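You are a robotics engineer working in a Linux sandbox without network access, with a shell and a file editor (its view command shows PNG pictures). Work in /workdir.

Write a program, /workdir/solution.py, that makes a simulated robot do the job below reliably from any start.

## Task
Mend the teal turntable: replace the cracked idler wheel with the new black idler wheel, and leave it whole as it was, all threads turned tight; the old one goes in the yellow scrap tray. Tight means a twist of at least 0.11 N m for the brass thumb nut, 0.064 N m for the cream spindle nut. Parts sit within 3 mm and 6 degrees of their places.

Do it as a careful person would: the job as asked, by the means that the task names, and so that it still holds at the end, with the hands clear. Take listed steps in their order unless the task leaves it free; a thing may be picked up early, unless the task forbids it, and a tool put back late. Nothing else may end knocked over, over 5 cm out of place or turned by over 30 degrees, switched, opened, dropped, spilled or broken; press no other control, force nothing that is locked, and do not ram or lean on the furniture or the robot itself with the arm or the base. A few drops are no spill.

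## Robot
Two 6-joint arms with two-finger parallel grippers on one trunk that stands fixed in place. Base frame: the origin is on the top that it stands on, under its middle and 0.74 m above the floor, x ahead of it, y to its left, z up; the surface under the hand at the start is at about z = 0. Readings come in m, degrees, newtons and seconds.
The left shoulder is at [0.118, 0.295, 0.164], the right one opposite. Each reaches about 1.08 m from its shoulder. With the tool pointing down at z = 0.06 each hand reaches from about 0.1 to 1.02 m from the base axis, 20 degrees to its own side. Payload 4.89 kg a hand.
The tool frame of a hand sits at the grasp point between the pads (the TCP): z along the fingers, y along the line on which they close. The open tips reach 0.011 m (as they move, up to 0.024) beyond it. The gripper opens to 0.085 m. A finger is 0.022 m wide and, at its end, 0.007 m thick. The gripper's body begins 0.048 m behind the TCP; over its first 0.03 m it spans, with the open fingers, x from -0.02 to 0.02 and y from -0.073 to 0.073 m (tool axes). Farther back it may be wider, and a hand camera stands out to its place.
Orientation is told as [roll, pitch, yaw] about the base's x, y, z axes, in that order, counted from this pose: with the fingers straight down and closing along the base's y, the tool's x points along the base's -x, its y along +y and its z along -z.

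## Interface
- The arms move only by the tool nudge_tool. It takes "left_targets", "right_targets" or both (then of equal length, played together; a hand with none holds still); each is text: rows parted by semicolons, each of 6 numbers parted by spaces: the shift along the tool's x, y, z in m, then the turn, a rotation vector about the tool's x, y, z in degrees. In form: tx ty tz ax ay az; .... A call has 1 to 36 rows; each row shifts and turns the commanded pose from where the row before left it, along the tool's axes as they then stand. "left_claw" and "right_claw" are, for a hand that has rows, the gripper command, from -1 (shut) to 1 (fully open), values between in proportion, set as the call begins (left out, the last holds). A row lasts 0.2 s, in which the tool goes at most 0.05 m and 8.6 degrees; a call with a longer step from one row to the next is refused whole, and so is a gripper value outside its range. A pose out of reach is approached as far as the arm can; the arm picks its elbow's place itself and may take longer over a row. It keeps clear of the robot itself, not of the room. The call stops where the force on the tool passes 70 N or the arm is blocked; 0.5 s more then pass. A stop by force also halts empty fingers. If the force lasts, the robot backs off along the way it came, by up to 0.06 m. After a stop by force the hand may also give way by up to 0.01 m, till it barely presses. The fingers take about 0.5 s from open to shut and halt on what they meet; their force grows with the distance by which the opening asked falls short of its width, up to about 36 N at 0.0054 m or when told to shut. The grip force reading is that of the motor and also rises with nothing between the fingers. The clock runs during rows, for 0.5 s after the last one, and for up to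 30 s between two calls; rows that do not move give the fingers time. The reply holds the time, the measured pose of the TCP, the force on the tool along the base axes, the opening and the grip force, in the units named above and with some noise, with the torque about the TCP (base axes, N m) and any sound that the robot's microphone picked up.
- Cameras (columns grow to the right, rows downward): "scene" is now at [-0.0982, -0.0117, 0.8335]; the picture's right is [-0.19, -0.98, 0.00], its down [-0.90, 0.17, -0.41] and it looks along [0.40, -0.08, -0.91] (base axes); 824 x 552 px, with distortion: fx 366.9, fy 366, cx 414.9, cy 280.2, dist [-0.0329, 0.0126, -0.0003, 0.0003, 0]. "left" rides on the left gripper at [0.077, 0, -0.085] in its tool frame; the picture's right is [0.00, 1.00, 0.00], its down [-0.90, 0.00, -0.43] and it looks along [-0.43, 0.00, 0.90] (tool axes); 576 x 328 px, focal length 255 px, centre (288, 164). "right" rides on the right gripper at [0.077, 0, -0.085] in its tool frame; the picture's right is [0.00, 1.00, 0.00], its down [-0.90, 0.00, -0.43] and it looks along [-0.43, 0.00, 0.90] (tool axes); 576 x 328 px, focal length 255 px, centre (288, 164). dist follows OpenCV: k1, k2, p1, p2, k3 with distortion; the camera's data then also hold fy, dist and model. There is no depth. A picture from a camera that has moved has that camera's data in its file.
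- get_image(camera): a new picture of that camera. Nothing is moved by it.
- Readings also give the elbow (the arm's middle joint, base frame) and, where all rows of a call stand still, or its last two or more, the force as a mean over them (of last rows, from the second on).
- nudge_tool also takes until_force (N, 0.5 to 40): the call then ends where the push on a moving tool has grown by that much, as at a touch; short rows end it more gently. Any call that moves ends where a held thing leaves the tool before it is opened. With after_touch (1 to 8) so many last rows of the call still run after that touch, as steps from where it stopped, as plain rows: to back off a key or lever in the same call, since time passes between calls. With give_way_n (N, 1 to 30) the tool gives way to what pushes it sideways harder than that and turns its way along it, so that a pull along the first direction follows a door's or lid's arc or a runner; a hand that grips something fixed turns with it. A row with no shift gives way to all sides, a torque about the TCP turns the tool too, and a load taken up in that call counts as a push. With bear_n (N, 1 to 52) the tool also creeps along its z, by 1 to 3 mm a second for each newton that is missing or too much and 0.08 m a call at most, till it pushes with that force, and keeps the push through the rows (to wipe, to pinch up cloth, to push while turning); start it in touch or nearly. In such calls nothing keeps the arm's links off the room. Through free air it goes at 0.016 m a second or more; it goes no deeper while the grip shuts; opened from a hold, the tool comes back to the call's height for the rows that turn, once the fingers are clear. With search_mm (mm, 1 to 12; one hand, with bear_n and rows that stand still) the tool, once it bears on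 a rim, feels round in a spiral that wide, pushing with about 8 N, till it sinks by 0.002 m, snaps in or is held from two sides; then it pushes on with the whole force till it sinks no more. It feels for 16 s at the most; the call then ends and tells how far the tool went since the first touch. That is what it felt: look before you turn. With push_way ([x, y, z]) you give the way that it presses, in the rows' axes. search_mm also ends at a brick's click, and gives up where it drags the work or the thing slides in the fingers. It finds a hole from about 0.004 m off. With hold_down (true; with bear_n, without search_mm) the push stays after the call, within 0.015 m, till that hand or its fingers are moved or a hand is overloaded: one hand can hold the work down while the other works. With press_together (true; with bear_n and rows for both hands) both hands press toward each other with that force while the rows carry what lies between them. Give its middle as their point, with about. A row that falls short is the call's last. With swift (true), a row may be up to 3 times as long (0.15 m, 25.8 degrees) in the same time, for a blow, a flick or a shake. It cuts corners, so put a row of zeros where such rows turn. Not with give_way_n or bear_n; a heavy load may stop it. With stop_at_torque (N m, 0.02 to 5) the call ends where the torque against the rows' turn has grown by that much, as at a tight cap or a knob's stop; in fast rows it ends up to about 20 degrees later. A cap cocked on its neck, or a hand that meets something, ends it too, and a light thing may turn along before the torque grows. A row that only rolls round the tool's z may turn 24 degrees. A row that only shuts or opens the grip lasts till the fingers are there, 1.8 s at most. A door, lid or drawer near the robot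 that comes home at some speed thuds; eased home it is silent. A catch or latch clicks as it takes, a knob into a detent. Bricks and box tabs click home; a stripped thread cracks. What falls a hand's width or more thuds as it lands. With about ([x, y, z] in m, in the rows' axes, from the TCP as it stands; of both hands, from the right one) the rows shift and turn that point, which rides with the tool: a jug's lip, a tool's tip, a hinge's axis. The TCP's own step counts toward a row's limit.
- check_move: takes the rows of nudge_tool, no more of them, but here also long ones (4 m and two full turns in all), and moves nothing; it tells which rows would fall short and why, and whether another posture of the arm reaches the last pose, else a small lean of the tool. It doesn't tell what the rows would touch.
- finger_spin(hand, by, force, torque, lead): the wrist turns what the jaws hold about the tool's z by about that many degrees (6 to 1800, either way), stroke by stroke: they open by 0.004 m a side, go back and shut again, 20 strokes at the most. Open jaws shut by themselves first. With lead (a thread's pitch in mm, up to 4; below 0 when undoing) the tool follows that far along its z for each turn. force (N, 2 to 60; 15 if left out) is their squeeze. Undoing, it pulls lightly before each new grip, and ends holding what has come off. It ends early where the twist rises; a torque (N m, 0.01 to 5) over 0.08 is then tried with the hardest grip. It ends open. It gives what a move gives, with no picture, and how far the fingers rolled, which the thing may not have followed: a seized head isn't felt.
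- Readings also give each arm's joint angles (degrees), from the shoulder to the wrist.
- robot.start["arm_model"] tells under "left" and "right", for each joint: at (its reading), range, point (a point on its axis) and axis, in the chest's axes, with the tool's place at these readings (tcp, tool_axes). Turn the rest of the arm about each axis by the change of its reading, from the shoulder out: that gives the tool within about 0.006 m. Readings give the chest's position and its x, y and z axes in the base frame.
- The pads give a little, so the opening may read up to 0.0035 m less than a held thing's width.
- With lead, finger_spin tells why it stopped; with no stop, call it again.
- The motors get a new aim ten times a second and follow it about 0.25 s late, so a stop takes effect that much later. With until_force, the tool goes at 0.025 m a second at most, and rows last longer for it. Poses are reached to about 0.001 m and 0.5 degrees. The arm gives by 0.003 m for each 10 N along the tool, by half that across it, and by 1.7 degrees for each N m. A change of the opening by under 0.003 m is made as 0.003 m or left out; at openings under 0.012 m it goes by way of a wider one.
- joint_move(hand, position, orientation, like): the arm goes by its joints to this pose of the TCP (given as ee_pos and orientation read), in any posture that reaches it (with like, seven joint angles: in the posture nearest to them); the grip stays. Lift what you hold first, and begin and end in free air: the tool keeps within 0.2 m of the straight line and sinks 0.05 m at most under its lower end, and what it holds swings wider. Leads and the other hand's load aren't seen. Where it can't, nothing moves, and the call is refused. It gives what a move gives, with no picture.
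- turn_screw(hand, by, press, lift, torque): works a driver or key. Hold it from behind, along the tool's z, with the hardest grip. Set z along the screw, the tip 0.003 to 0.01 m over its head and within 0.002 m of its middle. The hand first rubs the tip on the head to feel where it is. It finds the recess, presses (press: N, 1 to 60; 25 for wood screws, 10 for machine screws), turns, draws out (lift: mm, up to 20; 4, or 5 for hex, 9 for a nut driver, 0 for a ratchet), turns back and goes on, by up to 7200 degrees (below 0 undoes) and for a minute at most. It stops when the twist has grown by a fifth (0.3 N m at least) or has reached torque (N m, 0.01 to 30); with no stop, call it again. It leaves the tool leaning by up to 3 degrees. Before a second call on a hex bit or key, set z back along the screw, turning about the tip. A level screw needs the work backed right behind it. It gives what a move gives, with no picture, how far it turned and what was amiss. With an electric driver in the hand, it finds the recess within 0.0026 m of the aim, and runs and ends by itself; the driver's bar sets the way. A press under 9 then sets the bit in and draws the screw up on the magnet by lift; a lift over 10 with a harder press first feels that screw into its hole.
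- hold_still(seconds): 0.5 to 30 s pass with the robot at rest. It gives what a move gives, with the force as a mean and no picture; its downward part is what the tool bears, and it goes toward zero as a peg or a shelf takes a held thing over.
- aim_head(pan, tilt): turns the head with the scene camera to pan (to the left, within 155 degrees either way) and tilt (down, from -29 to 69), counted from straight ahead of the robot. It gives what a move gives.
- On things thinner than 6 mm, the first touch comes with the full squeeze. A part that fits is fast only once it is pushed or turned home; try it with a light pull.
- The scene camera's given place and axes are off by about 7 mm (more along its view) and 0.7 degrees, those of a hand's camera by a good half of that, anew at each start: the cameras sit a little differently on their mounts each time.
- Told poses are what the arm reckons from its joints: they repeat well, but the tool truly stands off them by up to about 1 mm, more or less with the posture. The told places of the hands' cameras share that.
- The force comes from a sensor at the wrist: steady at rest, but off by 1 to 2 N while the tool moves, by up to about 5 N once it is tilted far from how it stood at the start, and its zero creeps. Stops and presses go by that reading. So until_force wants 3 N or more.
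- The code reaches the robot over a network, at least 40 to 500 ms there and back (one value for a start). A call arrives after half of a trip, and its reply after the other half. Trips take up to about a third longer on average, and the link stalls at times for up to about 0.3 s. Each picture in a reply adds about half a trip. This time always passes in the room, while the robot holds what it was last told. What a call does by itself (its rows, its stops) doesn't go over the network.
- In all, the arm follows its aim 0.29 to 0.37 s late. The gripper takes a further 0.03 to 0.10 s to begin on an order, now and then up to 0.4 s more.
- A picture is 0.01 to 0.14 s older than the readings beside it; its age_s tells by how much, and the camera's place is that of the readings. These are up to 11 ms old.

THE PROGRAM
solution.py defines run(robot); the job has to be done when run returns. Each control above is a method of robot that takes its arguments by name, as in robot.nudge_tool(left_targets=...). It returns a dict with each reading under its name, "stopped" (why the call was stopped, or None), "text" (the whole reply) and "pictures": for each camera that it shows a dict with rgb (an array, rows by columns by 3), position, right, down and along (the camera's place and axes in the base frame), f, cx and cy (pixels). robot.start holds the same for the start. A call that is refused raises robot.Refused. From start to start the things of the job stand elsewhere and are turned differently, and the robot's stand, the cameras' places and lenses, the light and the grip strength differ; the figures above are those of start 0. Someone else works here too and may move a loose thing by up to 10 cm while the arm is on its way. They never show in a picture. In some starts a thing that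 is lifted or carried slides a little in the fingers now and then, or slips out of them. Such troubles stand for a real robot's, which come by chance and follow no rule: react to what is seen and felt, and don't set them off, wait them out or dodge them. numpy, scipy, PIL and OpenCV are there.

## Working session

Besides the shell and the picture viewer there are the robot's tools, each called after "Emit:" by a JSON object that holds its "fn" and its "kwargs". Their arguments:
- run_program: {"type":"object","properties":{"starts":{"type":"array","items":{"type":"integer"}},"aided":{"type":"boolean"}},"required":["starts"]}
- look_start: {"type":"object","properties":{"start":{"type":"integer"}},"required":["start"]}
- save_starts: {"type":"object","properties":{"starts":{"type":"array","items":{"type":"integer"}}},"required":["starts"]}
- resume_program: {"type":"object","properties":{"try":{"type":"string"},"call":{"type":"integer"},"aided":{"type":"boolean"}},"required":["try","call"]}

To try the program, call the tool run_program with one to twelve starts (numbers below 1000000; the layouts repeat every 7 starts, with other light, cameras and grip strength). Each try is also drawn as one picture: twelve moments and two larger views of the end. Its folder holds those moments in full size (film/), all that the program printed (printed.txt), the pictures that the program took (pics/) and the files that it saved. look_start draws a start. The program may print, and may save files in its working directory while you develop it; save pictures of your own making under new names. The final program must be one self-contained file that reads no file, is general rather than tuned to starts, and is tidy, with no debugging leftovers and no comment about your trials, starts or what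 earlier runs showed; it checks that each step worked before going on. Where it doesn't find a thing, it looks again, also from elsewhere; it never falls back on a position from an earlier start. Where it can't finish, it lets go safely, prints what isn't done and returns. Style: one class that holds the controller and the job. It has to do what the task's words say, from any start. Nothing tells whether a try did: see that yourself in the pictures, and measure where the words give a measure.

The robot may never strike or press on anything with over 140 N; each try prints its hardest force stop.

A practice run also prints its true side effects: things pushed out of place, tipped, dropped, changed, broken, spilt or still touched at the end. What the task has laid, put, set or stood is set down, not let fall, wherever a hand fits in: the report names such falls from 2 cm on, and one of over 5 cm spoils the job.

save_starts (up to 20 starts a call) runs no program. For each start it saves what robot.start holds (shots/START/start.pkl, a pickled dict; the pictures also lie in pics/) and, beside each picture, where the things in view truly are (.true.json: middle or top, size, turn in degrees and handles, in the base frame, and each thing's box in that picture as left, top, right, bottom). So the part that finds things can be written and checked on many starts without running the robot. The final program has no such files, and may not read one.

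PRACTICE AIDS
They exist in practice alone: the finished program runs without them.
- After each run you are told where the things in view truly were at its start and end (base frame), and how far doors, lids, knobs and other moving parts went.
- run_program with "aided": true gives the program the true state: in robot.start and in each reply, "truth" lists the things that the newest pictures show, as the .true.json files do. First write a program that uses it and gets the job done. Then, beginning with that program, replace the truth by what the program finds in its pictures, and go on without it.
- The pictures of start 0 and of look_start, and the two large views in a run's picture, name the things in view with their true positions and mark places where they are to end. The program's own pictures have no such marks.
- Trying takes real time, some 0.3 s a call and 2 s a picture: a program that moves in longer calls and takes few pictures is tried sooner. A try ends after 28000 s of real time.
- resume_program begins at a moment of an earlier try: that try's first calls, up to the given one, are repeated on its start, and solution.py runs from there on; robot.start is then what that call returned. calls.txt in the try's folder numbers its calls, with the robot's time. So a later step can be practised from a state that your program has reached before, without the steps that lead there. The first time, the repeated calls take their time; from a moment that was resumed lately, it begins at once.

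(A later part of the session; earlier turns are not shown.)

```bash
cd /workdir; ls; ls dev runs; cat dev/base.py; cat dev/e6.py
```

```text
dev
pics
runs
shots
solution.py
start0
v
dev:
base.py
cal.pkl
e1.py
e2.py
e3.py
e4.py
e5.py
e6.py
e7.py
mont.py
sh.py
t1.py
t2.py
vis0.py
vision.py
vt.py
zoom.py

runs:
002_start0
003_start0
004_start0
005_start0
006_start0
007_start0
007_start1
007_start4
008_start10
008_start2
import numpy as np, cv2, time, pickle, json, traceback
from scipy.spatial.transform import Rotation as Rot
R0 = np.diag([-1.0, 1.0, -1.0])
_t0 = time.time()
_log = open('log.txt', 'w')
def print(*a):
    _log.write('[%4.0f] ' % (time.time() - _t0) + ' '.join(str(x) for x in a) + '\n'); _log.flush()
def rpy(r, p, y):
    return Rot.from_euler('xyz', [r, p, y], degrees=True).as_matrix() @ R0
def Y(y): return rpy(0, 0, y)
Z6 = np.zeros(6)
def extra(r):
    return [l for l in r['text'].split('\n') if not l.startswith(('right', 'left_', 'chest', 'head', 'time_s', 'left joints'))]
class B:
    def __init__(s, robot):
        s.r = robot; s.last = robot.start; s.cmd = {h: s.pose(h) for h in ('left', 'right')}; s.shots = []; s.T = []
    def pose(s, h='left'):
        return np.array(s.last[h + '_ee_pos']), rpy(*s.last[h + '_orientation'])
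    def sync(s): s.cmd['left'] = s.pose()
    def rows(s, p0, Ra, p1, Rb, step=0.048, ang=8.4):
        rv = Rot.from_matrix(Ra.T @ Rb).as_rotvec()
        n = max(1, int(np.ceil(max(np.linalg.norm(p1 - p0) / step, np.degrees(np.linalg.norm(rv)) / ang))))
        out = []; R = Ra.copy(); dR = Rot.from_rotvec(rv / n).as_matrix()
        for i in range(n):
            out.append(np.r_[R.T @ (p1 - p0) / n, np.degrees(rv / n)]); R = R @ dR
        return out
    def path(s, h, pts, step=0.048):
        p, R = s.cmd[h]; rows = []
        for q, Q in pts:
            Q = R if Q is None else Q; q = np.array(q, float)
            rows += s.rows(p, R, q, Q, step); p, R = q, Q
        return rows
    def txt(s, rows):
        return '; '.join(' '.join('%.6f' % v for v in r) for r in rows)
    def nudge(s, rows, claw=None, rrows=None, tag='', **kw):
        n = max(len(rows), len(rrows or []))
        rows = list(rows) + [Z6] * (n - len(rows))
        if rrows: rrows = list(rrows) + [Z6] * (n - len(rrows))
        for i in range(0, n, 36):
            a = {'left_targets': s.txt(rows[i:i + 36])}
            if rrows: a['right_targets'] = s.txt(rrows[i:i + 36])
            if claw is not None: a['left_claw'] = float(claw)
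            s.last = s.r.nudge_tool(**a, **kw)
        for h, rr in (('left', rows), ('right', rrows or [])):
            p, R = s.cmd[h]
            for r in rr: p = p + R @ r[:3]; R = R @ Rot.from_rotvec(r[3:], degrees=True).as_matrix()
            s.cmd[h] = (p, R)
        s.say(tag)
        if s.last['stopped']: s.sync()
        return s.last
    def go(s, p, yaw=None, claw=None, step=0.048, still=0, tag='go', **kw):
        return s.nudge(s.path('left', [(p, None if yaw is None else Y(yaw))], step) + [Z6] * still, claw, tag=tag, **kw)
    def via(s, pts, claw=None, still=0):
        return s.nudge(s.path('left', [(p, None if y is None else Y(y)) for p, y in pts]) + [Z6] * still, claw, tag='via')
    def say(s, tag=''):
        l = s.last; h = 'left'
        print('%-6s t%.1f' % (tag, l['time_s']), l[h + '_ee_pos'], 'e', np.round((s.pose()[0] - s.cmd[h][0]) * 1000, 1).tolist(), l[h + '_orientation'], 'F', l.get('left_mean force', l[h + '_ft_force']), 'T', l[h + '_torque'], 'o', l[h + '_opening'], l[h + '_grip_force'], *extra(l))
    def pic(s, tag='', cam='left'):
        r = s.r.get_image(camera=cam); s.T = r.get('truth', [])
        s.shots.append(dict(tag=tag, cam=cam, pic=r['pictures'][cam], truth=s.T, read={k: v for k, v in s.last.items() if k not in ('pictures', 'text', 'truth', 'arm_model')}))
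        return r['pictures'][cam]
    def thing(s, key):
        return [t for t in s.T if key in t['name'] and 'centre' in t]
    def truth(s, *keys):
        for k in keys:
            for t in s.thing(k): print('   T', t['name'], t['centre'], t.get('size'), t.get('yaw'), t.get('tilt'), t.get('foot_top_z'))
    def save(s): pickle.dump(s.shots, open('shots.pkl', 'wb'))
def cl(w): return w / 0.0853 * 2 - 1
def polar(a, d=0.45):
    a_ = np.radians(a); c, s = np.cos(a_), np.sin(a_)
    return [0.06 + d*c - 0.127*s, -0.42 + d*s + 0.127*c, 0.45], Y(a)
def start(b, S):
    p, R = b.cmd['right']; q, _ = b.cmd['left']
    rr = b.path('right', [([p[0], p[1], 0.45], Y(0))] + [polar(a) for a in (0, -40, -80, -120)])
    lr = b.path('left', [([q[0], q[1], 0.38], Y(0))]) + [Z6] * 6
    b.nudge(lr, rrows=rr, tag='park')
    b.via([([0.28, 0.2, 0.36], -45), ([S[0], S[1], 0.2], -90)], still=1)
def roll(a, per=24.0):
    n = int(np.ceil(abs(a) / per)); return [np.array([0, 0, 0, 0, 0, a / n])] * n
def undo(b, name, xy, z, w, pitch=0.001, first=4):
    """fingers stand round the nut; strokes from joint -165 to 165"""
    for k in range(10):
        q = b.last['left_joint angles'][-1]
        b.nudge(roll(q + 165), cl(w + 0.008), tag='back') if k == 0 else b.nudge([Z6] + roll(330), cl(w + 0.008), tag='back')
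        b.go([xy[0], xy[1], z + k * pitch * 330 / 360], None, -1, still=2, tag='grip')
        b.nudge(roll(-330) + [Z6] * 2, tag='turn')
        if k >= first:
            p = b.cmd['left'][0]
            r = b.go(p + [0, 0, 0.003], step=0.001, still=3, tag='pull')
            b.pic('pull'); b.truth(name)
            if r.get('left_mean force', r['left_ft_force'])[2] > -3: return True
            b.go(p, tag='relax')
    return False
def yaw_of(b): return b.last['left_orientation'][2]
def place(b, xy, z, w, yaw, hi=0.21):
    p = b.cmd['left'][0]
    b.via([([p[0], p[1], hi], None)], still=3); b.pic('held')
    b.nudge(roll(yaw_of(b) + b.last['left_joint angles'][-1] * 0 - yaw) if abs(yaw_of(b) - yaw) < 150 and False else roll(b.last['left_joint angles'][-1] - 0), tag='mid')
    b.via([([xy[0], xy[1], hi], yaw), ([xy[0], xy[1], z + 0.008], yaw)], still=2)
    b.go([xy[0], xy[1], z - 0.006], step=0.002, until_force=3, tag='down')
    b.nudge([Z6] * 2, cl(w + 0.015), tag='open')
    p = b.cmd['left'][0]
    b.go(p + [0, 0, 0.05], still=1); b.pic('parked')
def job(b):
    b.pic('scene', 'scene')
    S = np.array(b.thing('cream')[0]['centre'][:2])
    start(b, S); b.pic('scene2', 'scene')
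    b.pic('calib')
    for yaw, z, d in ((-90, 0.16, (0, 0)), (0, 0.16, (0, 0)), (90, 0.16, (0, 0)), (90, 0.22, (0.02, 0.02))):
        b.go([*(S + d), z], yaw, still=1); b.pic('calib')
    b.go([*S, 0.16], 0, cl(0.045))
    b.go([*S, 0.136])
    if not undo(b, 'cream', S, 0.136, 0.032, first=5): return
    place(b, (0.35, 0.345), 0.026, 0.032, 0); b.truth('cream')
    b.via([([0.35, 0.345, 0.2], 0), ([*S, 0.2], 0), ([*S, 0.16], 0)], still=1); b.pic('ring'); b.truth('ring', 'platter', 'teal')
    S = np.array(b.thing('ring')[0]['centre'][:2])
    b.go([*S, 0.119], 0, cl(0.052)); b.nudge([Z6] * 3, -1, tag='grip'); b.pic('ring grip')
    place(b, (0.43, 0.345), 0.025, 0.038, 0); b.truth('ring')
    b.via([([0.43, 0.345, 0.2], 0), ([*S, 0.2], 0), ([*S, 0.16], 0)], still=1); b.pic('hub'); b.truth('platter', 'teal')
    S = np.array(b.thing('platter')[0]['centre'][:2])
    b.go([*S, 0.120], 0, cl(0.045), still=2); b.nudge([Z6] * 3, -1, tag='grip'); b.pic('hub grip')
    b.go([*S, 0.13], step=0.004, still=3); b.pic('hub lift')
    place(b, (0.40, 0.51), 0.068, 0.03, 0, hi=0.23); b.truth('platter')
    b.via([([0.40, 0.51, 0.2], 0), ([*S, 0.2], 0)], claw=1, still=1); b.pic('mech'); b.pic('scene3', 'scene'); b.truth('')
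    C = np.array(b.thing('cracked')[0]['centre'][:2]) if b.thing('cracked') else S - [0.055, 0]
    for yaw in (0, -90, -150):
        b.go([*C, 0.145], yaw, still=1); b.pic('mech')
    b.truth('thumb', 'bridge', 'cracked')
    nuts = b.thing('thumb')
    for k, t in enumerate(nuts):
        xy = np.array(t['centre'][:2]); w = t['size'][0]; z = t['foot_top_z'][0] + 0.0255
        b.go([*xy, 0.145], -90, cl(w + 0.012)); b.go([*xy, z + 0.02], -90, still=1); b.pic('thumb')
        b.go([*xy, z], step=0.005, until_force=5)
        if not undo(b, 'thumb', xy, z, w, first=3): return
        place(b, (S[0] + 0.03 - 0.05 * k, S[1] - 0.085), 0.0655, w, -90, hi=0.16); b.truth('thumb', 'teal')
        p = b.cmd['left'][0]; b.go([p[0], p[1], 0.16])
    for yaw in (-90, 0):
        b.go([*C, 0.16], yaw, 1); b.go([*C, 0.13], yaw, still=1); b.pic('bridge'); b.go([*C, 0.16])
    b.truth('')
def run(robot):
    b = B(robot)
    try: job(b)
    except Exception: print(traceback.format_exc())
    b.save()
```

```bash
cd /workdir; cat dev/vision.py; cat dev/vt.py; cat dev/t2.py; cat dev/sh.py; cat dev/e7.py; nproc; free -g
```

```text
    # ------------------------------------------------------------------ outlines

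    @staticmethod
    def circle(r, z, side=0, tone=ANY, at=(0.0, 0.0)):
        """Rows of point, tangent, outward normal, side (1 near, -1 far, 0 all) and inner tone."""
        n = int(np.clip(r / 0.0005, 20, 120))
        a = (np.arange(n) + 0.5) * 2 * np.pi / n
        c, s, o = np.cos(a), np.sin(a), np.zeros(n)
        return np.c_[at[0] + r * c, at[1] + r * s, o + z, -s, c, o, c, s, o, o + side, np.tile(tone, (n, 1))]

    @staticmethod
    def box(x0, x1, y0, y1, z, side=0, tone=ANY, pitch=0.002):
        """The same rows for a level rectangle, without its corners."""
        corners = np.array([[x0, y0, z], [x1, y0, z], [x1, y1, z], [x0, y1, z]])
        rows = []
        for a, b in zip(corners, np.roll(corners, -1, 0)):
            length = np.linalg.norm(b - a)
            t = (b - a) / length
            rows += [np.r_[a + t * d, t, t[1], -t[0], 0, side, tone] for d in np.arange(pitch, length - pitch / 2, pitch)]
        return np.array(rows)

    # ------------------------------------------------------------------ seeing

    def mount(self, view, fix):
        """Sets a view's camera from its told place and the correction `fix` (shift, turn)."""
        view.pos = view.told_pos + fix[:3] @ view.told_axes
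        view.axes = Rotation.from_rotvec(fix[3:]).as_matrix().T @ view.told_axes
        return view

    def view_of(self, picture, reading=None):
        view = SimpleNamespace(
            rgb=picture["rgb"].astype(np.float32), told_pos=np.array(picture["position"], float),
            told_axes=np.array([picture["right"], picture["down"], picture["along"]], float),
            f=np.array([picture["f"], picture.get("fy", picture["f"])]),
            centre=np.array([picture["cx"], picture["cy"]]) - 0.5, dist=picture.get("dist"), tool=None)
        if reading is None:
            return self.mount(view, np.zeros(6))
        view.tool, view.opening = self.pose_of(reading, "left"), reading["left_opening"]
        return self.mount(view, self.camera_fix)

    @staticmethod
    def project(view, points):
        q = (points - view.pos) @ view.axes.T
        uv = q[..., :2] / np.maximum(q[..., 2:], 1e-3)
        if view.dist is not None:
            r2 = np.minimum(np.sum(uv ** 2, -1, keepdims=True), 2.5)
            uv = uv * (1 + r2 * (view.dist[0] + r2 * view.dist[1]))
        return uv * view.f + view.centre

    def in_sight(self, view, points):
        """Which points lie in the picture and not behind the fingers."""
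        uv = self.project(view, points)
        seen = np.all((uv > 3) & (uv < np.array(view.rgb.shape[1::-1]) - 4), -1)
        if view.tool is None:
            return seen
        tcp, axes = view.tool
        eye, p = (view.pos - tcp) @ axes, (points - tcp) @ axes
        tip, inner = self.tip(view.opening), view.opening / 2 - 0.001
        for back in (-0.001, 0.006, 0.014, 0.024, 0.036, 0.05, 0.07):
            share = (tip - back - eye[2]) / np.maximum(p[..., 2] - eye[2], 1e-3)
            x, y = eye[0] + share * (p[..., 0] - eye[0]), np.abs(eye[1] + share * (p[..., 1] - eye[1]))
            wide = back > 0.03
            seen &= ~((share < 1.02) & (np.abs(x) < (0.021 if wide else 0.013)) & (y > (0 if back > 0.06 else inner))
                      & (y < inner + 0.011 + 0.7 * back))
        return seen

    @staticmethod
    def placed(outline, pose):
        """An outline's points, tangents and normals at a pose (x, y, z, yaw, and a lean about x and y)."""
        turn = Rotation.from_euler("zxy", np.r_[pose[3:], 0, 0][:3]).as_matrix()
        return outline[:, :3] @ turn.T + pose[:3], outline[:, 3:6] @ turn.T, outline[:, 6:9] @ turn.T

    def edges(self, view, outline, pose, reach):
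        """Looks across the outline for the picture's edges, up to `reach` pixels to each side."""
        p, t, n = self.placed(outline, pose)
        ray = view.pos - p
        facing = np.sum(n * ray, 1) / np.linalg.norm(ray, axis=1)
        used = np.flatnonzero(self.in_sight(view, p) & ((outline[:, 9] == 0) | (outline[:, 9] * facing > 0.02)))
        if len(used) == 0:
            return used, np.zeros((0, 2)), np.zeros((0, 2)), np.zeros(0)
        uv = self.project(view, p[used])
        along = self.project(view, p[used] + 1e-4 * t[used]) - uv
        along /= np.linalg.norm(along, axis=1, keepdims=True) + 1e-9
        across = np.c_[along[:, 1], -along[:, 0]]
        across *= np.sign(np.sum(across * (self.project(view, p[used] + 1e-4 * n[used]) - uv), 1))[:, None]
        steps = np.arange(-reach - 1.5, reach + 1.51, 0.25)
        profile = 0
        for k in (-1, 0, 1):
            m = (uv[:, None] + steps[:, None] * across[:, None] + k * along[:, None]).astype(np.float32)
            profile = profile + cv2.remap(view.rgb, m[..., 0], m[..., 1], cv2.INTER_CUBIC, borderMode=cv2.BORDER_REPLICATE)
        slope = gaussian_filter1d(profile, 2.0, axis=1, order=1) * 4 / 3
        tone = outline[used, 10:]
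        strength = np.where(tone.any(1)[:, None], -np.einsum("nsc,nc->ns", slope, tone), np.linalg.norm(slope, axis=2) * 0.7)
        peak = (strength[:, 1:-1] > strength[:, :-2]) & (strength[:, 1:-1] >= strength[:, 2:])
        merit = np.where(peak, strength[:, 1:-1], 0) * np.exp(-0.5 * (steps[1:-1] / reach) ** 2) * (np.abs(steps[1:-1]) < reach + 0.5)
        i, k = np.argmax(merit, 1) + 1, np.arange(len(used))
        a, b, c = strength[k, i - 1], strength[k, i], strength[k, i + 1]
        offset = steps[i] + 0.25 * np.clip(0.5 * (a - c) / np.minimum(a - 2 * b + c, -1e-6), -1, 1)
        return used, uv + offset[:, None] * across, across, np.clip((b - 1.5) / 6, 0, 1) * (merit.max(1) > 0)

    def fit(self, views, outline, pose, spread, reach=4.0, calibrate=False):
        """Moves an outline onto the edges in the views. `spread` says how far each pose value may go.

        Returns the pose and the share of the outline in sight that lies on an edge."""
        pose, spread = np.array(pose, float), np.array(spread, float)
        free = np.flatnonzero(spread > 0)
        start, scale = pose[free], spread[free]
        if calibrate:
            start, scale = np.r_[start, np.zeros(6)], np.r_[scale, 0.004, 0.004, 0.008, [0.007] * 3]
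        x = np.zeros(len(start))

        def apply(x):
            values = start + x * scale
            pose[free] = values[:len(free)]
            if calibrate:
                self.camera_fix = values[len(free):]
                for view in views:
                    self.mount(view, self.camera_fix)

        def misses(x):
            apply(x)
            points = self.placed(outline, pose)[0]
            return np.concatenate([np.sum((self.project(v, points[used]) - uv) * across, 1)
                                   for v, (used, uv, across, _) in zip(views, found)])

        apply(x)
        for width in [w for w in (16.0, 8.0, 4.0, 2.5) if w <= reach] + [1.5, 1.5]:
            found = [self.edges(v, outline, pose, width) for v in views]
            trust = np.concatenate([f[3] for f in found])
            if trust.sum() < 5:
                return pose, 0.0
            miss = misses(x)
            slope = np.stack([(misses(x + 1e-3 * e) - miss) * 1e3 for e in np.eye(len(x))], 1)
            step = np.zeros(len(x))
            for soft in (1.0, 0.6, 0.4, 0.3, 0.25, 0.25):
                w = trust / (1 + ((miss + slope @ step) / (soft * width)) ** 2) ** 2 / (0.3 * width) ** 2
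                step = -np.linalg.solve((slope.T * w) @ slope + np.eye(len(x)), (slope.T * w) @ miss + x)
            x = x + step
            apply(x)
        on_edge = (np.abs(misses(x)) < 0.8) * np.minimum(2 * trust, 1)
        return pose, float(on_edge.sum() / max(len(on_edge), 0.2 * len(outline) * len(views)))
import numpy as np, cv2, pickle
from types import SimpleNamespace
from scipy.spatial.transform import Rotation
from scipy.ndimage import gaussian_filter1d
np.set_printoptions(suppress=True, linewidth=200)
ANY = (0., 0., 0.); DARK = (-.4, -.4, -.2); LIGHT = (.5, .5, 0.); RED = (.7, -.7, 0); UNRED = (-.7, .7, 0); BLUE = (-.7, 0, .7); BRASS = (.5, .2, -.7)
exec('''class V:
    camera_fix = np.zeros(6)
    @staticmethod
    def pose_of(r, h): return np.array(r[h + "_ee_pos"]), Rotation.from_euler("xyz", r[h + "_orientation"], degrees=True).as_matrix() @ np.diag([-1., 1, -1])
    @staticmethod
    def tip(w): return float(np.interp(w, [0.016, 0.032, 0.044, 0.06, 0.085], [0.0243, 0.0233, 0.022, 0.019, 0.011]))
''' + open('/workdir/dev/vision.py').read())
_c = {}
def load(run):
    if run not in _c: _c[run] = pickle.load(open(f'/workdir/runs/{run}/shots.pkl', 'rb'))
    return _c[run]
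def T(s, key, i=0):
    t = [t for t in s['truth'] if key in t['name'] and 'foot_top_z' in t][i]; return np.array([*t['centre'][:2], t['foot_top_z'][0], np.radians(t['yaw'])])
def draw(v, view, outline, pose, half=50, size=400):
    p, t, n = v.placed(outline, pose); c = np.round(v.project(view, p).mean(0)); sc = size / (2 * half)
    im = cv2.resize(cv2.getRectSubPix(np.clip(view.rgb[..., ::-1], 0, 255).astype(np.uint8), (2 * half, 2 * half), (c[0] + .5, c[1] + .5)), (size, size), interpolation=cv2.INTER_CUBIC)
    used, uv, across, trust = v.edges(view, outline, pose, 1.5)
    for q, u, w in zip(v.project(view, p[used]), uv, trust):
        good = np.linalg.norm(q - u) < .8 and w > .3
        cv2.circle(im, tuple(np.round(((q - c + half - .5) * sc - .5) * 8).astype(int)), 10, (0, 255, 0) if good else (255, 0, 255), -1, cv2.LINE_AA, 3)
    return cv2.rotate(im, cv2.ROTATE_180)
def sheet(ims, cols, out='v/a.png'):
    while len(ims) % cols: ims.append(np.zeros_like(ims[0]))
    cv2.imwrite(out, np.vstack([np.hstack(ims[k:k + cols]) for k in range(0, len(ims), cols)]))
def dims(v, groups, make, d0, spread, free=None):
    """groups: list of (V, views, pose); fits the dimensions d that make(d) uses"""
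    d = np.array(d0, float); groups = [list(g) for g in groups]
    for it, width in enumerate((2.5, 1.5, 1.5, 1.5)):
        Js, rs, ws = [], [], []; k = int((np.array(spread) > 0).sum()); fr = np.flatnonzero(np.array(spread) > 0)
        o = make(d)
        for gi, g in enumerate(groups):
            g[2], q = g[0].fit(g[1], o, g[2], spread, 4 if it == 0 else 1.5)
            for view in g[1]:
                used, uv, ac, tr = g[0].edges(view, o, g[2], width)
                f = lambda dd, pp: np.sum((V.project(view, V.placed(make(dd), pp)[0][used]) - uv) * ac, 1)
                r = f(d, g[2]); J = np.zeros((len(r), len(d) + k * len(groups)))
                for j in range(len(d)): J[:, j] = (f(d + 1e-8 * np.eye(len(d))[j], g[2]) - r) / 1e-8
                for j, a in enumerate(fr): J[:, len(d) + gi * k + j] = (f(d, g[2] + 1e-6 * np.eye(len(g[2]))[a]) - r) / 1e-6
                Js.append(J); rs.append(r); ws.append(tr)
        J, r, tr = np.vstack(Js), np.concatenate(rs), np.concatenate(ws); st = np.zeros(J.shape[1])
        for soft in (1, .6, .4, .3):
            w = tr / (1 + ((r + J @ st) / (soft * width)) ** 2) ** 2
            st = -np.linalg.solve((J.T * w) @ J + np.eye(len(st)) * 1e5, (J.T * w) @ r)
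        d = d + st[:len(d)]
    return d, groups, np.median(np.abs(r[tr > .3]))
def calibrated(run, mat):
    v = V(); sh = [s for s in load(run) if s['tag'] == 'calib']; views = [v.view_of(s['pic'], s['read']) for s in sh]
    p = T(sh[0], 'platter'); p[2] = 0.052
    pose, q = v.fit(views, mat, p, [.02, .02, 0, 0], 16, True)
    return v, views, pose, q
import sys; sys.path.insert(0, 'dev')
from vt import *
import time
RUNS = ('007_start0', '007_start1', '007_start4', '008_start2', '008_start10')
for r, dz in ((0.0887, 0), (0.0887, 0.0008), (0.0885, 0.0008), (0.0889, 0.0008)):
  mat = np.vstack([V.circle(r, 0.042, -1, DARK), V.circle(r, 0.042 - dz, 1, DARK)])
  print(r, dz)
  for run in RUNS:
    t = time.time(); v, views, pose, q = calibrated(run, mat)
    per = [v.fit([w], mat, pose, [.01, .01, .01, 0], 1.5)[0][:3] - pose[:3] for w in views]
    print(run, np.round(v.camera_fix * 1000, 1), np.round(pose[:2] * 1000, 2), round(q, 2), round(time.time() - t, 2), np.round(np.array(per) * 1000, 1).tolist())
import sys, pickle, cv2, numpy as np
# sh.py run out cols scale idx...
S = pickle.load(open(f'runs/{sys.argv[1]}/shots.pkl', 'rb'))
if len(sys.argv) == 2:
    print([(i, s['tag']) for i, s in enumerate(S)]); sys.exit()
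out, cols, sc = sys.argv[2], int(sys.argv[3]), float(sys.argv[4]); ims = []
for k in sys.argv[5:]:
    s = S[int(k)]; i = s['pic']['rgb'][..., ::-1].copy()
    if s['cam'] != 'scene': i = cv2.rotate(i, cv2.ROTATE_180)
    i = cv2.resize(i, (int(576 * sc), int(328 * sc)), interpolation=cv2.INTER_CUBIC)
    cv2.putText(i, f"{k} {s['tag']}", (4, 14), 0, 0.5, (0, 255, 255), 1); ims.append(i)
while len(ims) % cols: ims.append(np.zeros_like(ims[0]))
cv2.imwrite(out, np.vstack([np.hstack(ims[k:k + cols]) for k in range(0, len(ims), cols)]))
def err(b): return np.round((b.pose()[0] - b.cmd['left'][0]) * 1000, 1).tolist()
def job(b):
    b.pic('scene', 'scene')
    S = np.array(b.thing('cream')[0]['centre'][:2])
    start(b, S); b.pic('scene2', 'scene')
    W = np.array(b.thing('black')[0]['centre'][:2]); Tr = np.array(b.thing('tray')[-1]['centre'][:2])
    b.pic('calib')
    for yaw, z, d in ((-90, 0.16, (0, 0)), (0, 0.16, (0, 0)), (0, 0.21, (0.0, 0.06)), (0, 0.21, (0.0, -0.06)), (90, 0.16, (0, 0)), (90, 0.22, (0.05, 0.0)), (-180, 0.18, (0, 0))):
        if yaw == -180: b.nudge(roll(264))
        else: b.go([*(S + d), z], yaw, still=1)
        b.pic('calib')
    say = b.say; b.say = lambda tag='': None
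    P = np.array([0.15, 0.11, 0.17]); b.go(P, -90, still=1); print('at', err(b))
    for ax in (0, 1):
        out = []
        for k in [1, 2, 3, 4, 5, 6, 5, 4, 3, 2, 1, 0]:
            q = P.copy(); q[ax] += 0.0003 * k; b.go(q); out.append(np.round((b.pose()[0] - P) * 1000, 1).tolist())
        print('steps of .3 on axis', ax, out)
    out = []
    for k in range(6):
        b.go(P - [0, 0, 0.004 * (k + 1)], step=0.002); out.append(err(b))
    print('descent', out)
    rng = np.random.default_rng(0); out = []
    for k in range(4):
        b.go(P + rng.uniform(-.03, .03, 3) * [1, 1, 0], still=0); b.go(P); e0 = err(b)
        pts = [(P + a * np.array([1, 1, 1]) * 0.001, None) for a in (2, -1.5, 1.0, -0.6, 0.3, 0)]
        b.nudge(b.path('left', pts)); e1 = err(b)
        out.append((e0, e1))
    print('dither', out)
    b.say = say
    b.nudge(roll(b.last['left_joint angles'][-1] + 165))
    for per, kw in ((24, {}), (36, dict(swift=True)), (60, dict(swift=True))):
        try: b.nudge(roll(-330, per), tag='roll%d' % per, **kw); b.nudge(roll(330, per), tag='back', **kw)
        except Exception as e: print('refused', per, e)
    try: b.nudge([np.array([0, 0, -0.0001, 0, 0, -24.])] * 3, tag='helix')
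    except Exception as e: print('refused helix', e)
    b.nudge(roll(b.last['left_joint angles'][-1] + 30))
    b.via([([0.2, -0.05, 0.22], -90), ([*Tr, 0.12], -90)], still=1); b.pic('tray')
    b.via([([*(W + [0.03, 0.03]), 0.14], -90)], still=1); b.pic('wheel')
    b.go([*W, 0.085], -90, cl(0.06), still=1); b.pic('wheel')
    b.go([*W, 0.085], -45, still=1); b.pic('wheel')
    b.go([*W, 0.085], -135, still=1); b.pic('wheel')
    b.go([*W, 0.05], -90, still=1); b.pic('wheel')
    b.via([([*W, 0.14], -90), ([0.2, -0.05, 0.22], -90), ([0.3, 0.3, 0.22], 0), ([0.38, 0.40, 0.04], 0)], still=1)
    for w in (0.016, 0.044, 0.06):
        b.go([0.38, 0.40, 0.032], 0, cl(w), still=2); b.go([0.38, 0.40, 0.01], step=0.001, until_force=3, tag='touch'); b.nudge([Z6] * 2)
def run(robot):
    b = B(robot)
    try: job(b)
    except Exception: print(traceback.format_exc())
    b.save()
2
               total        used        free      shared  buff/cache   available
Mem:               3           0           3           0           0           3
Swap:              0           0           0
```

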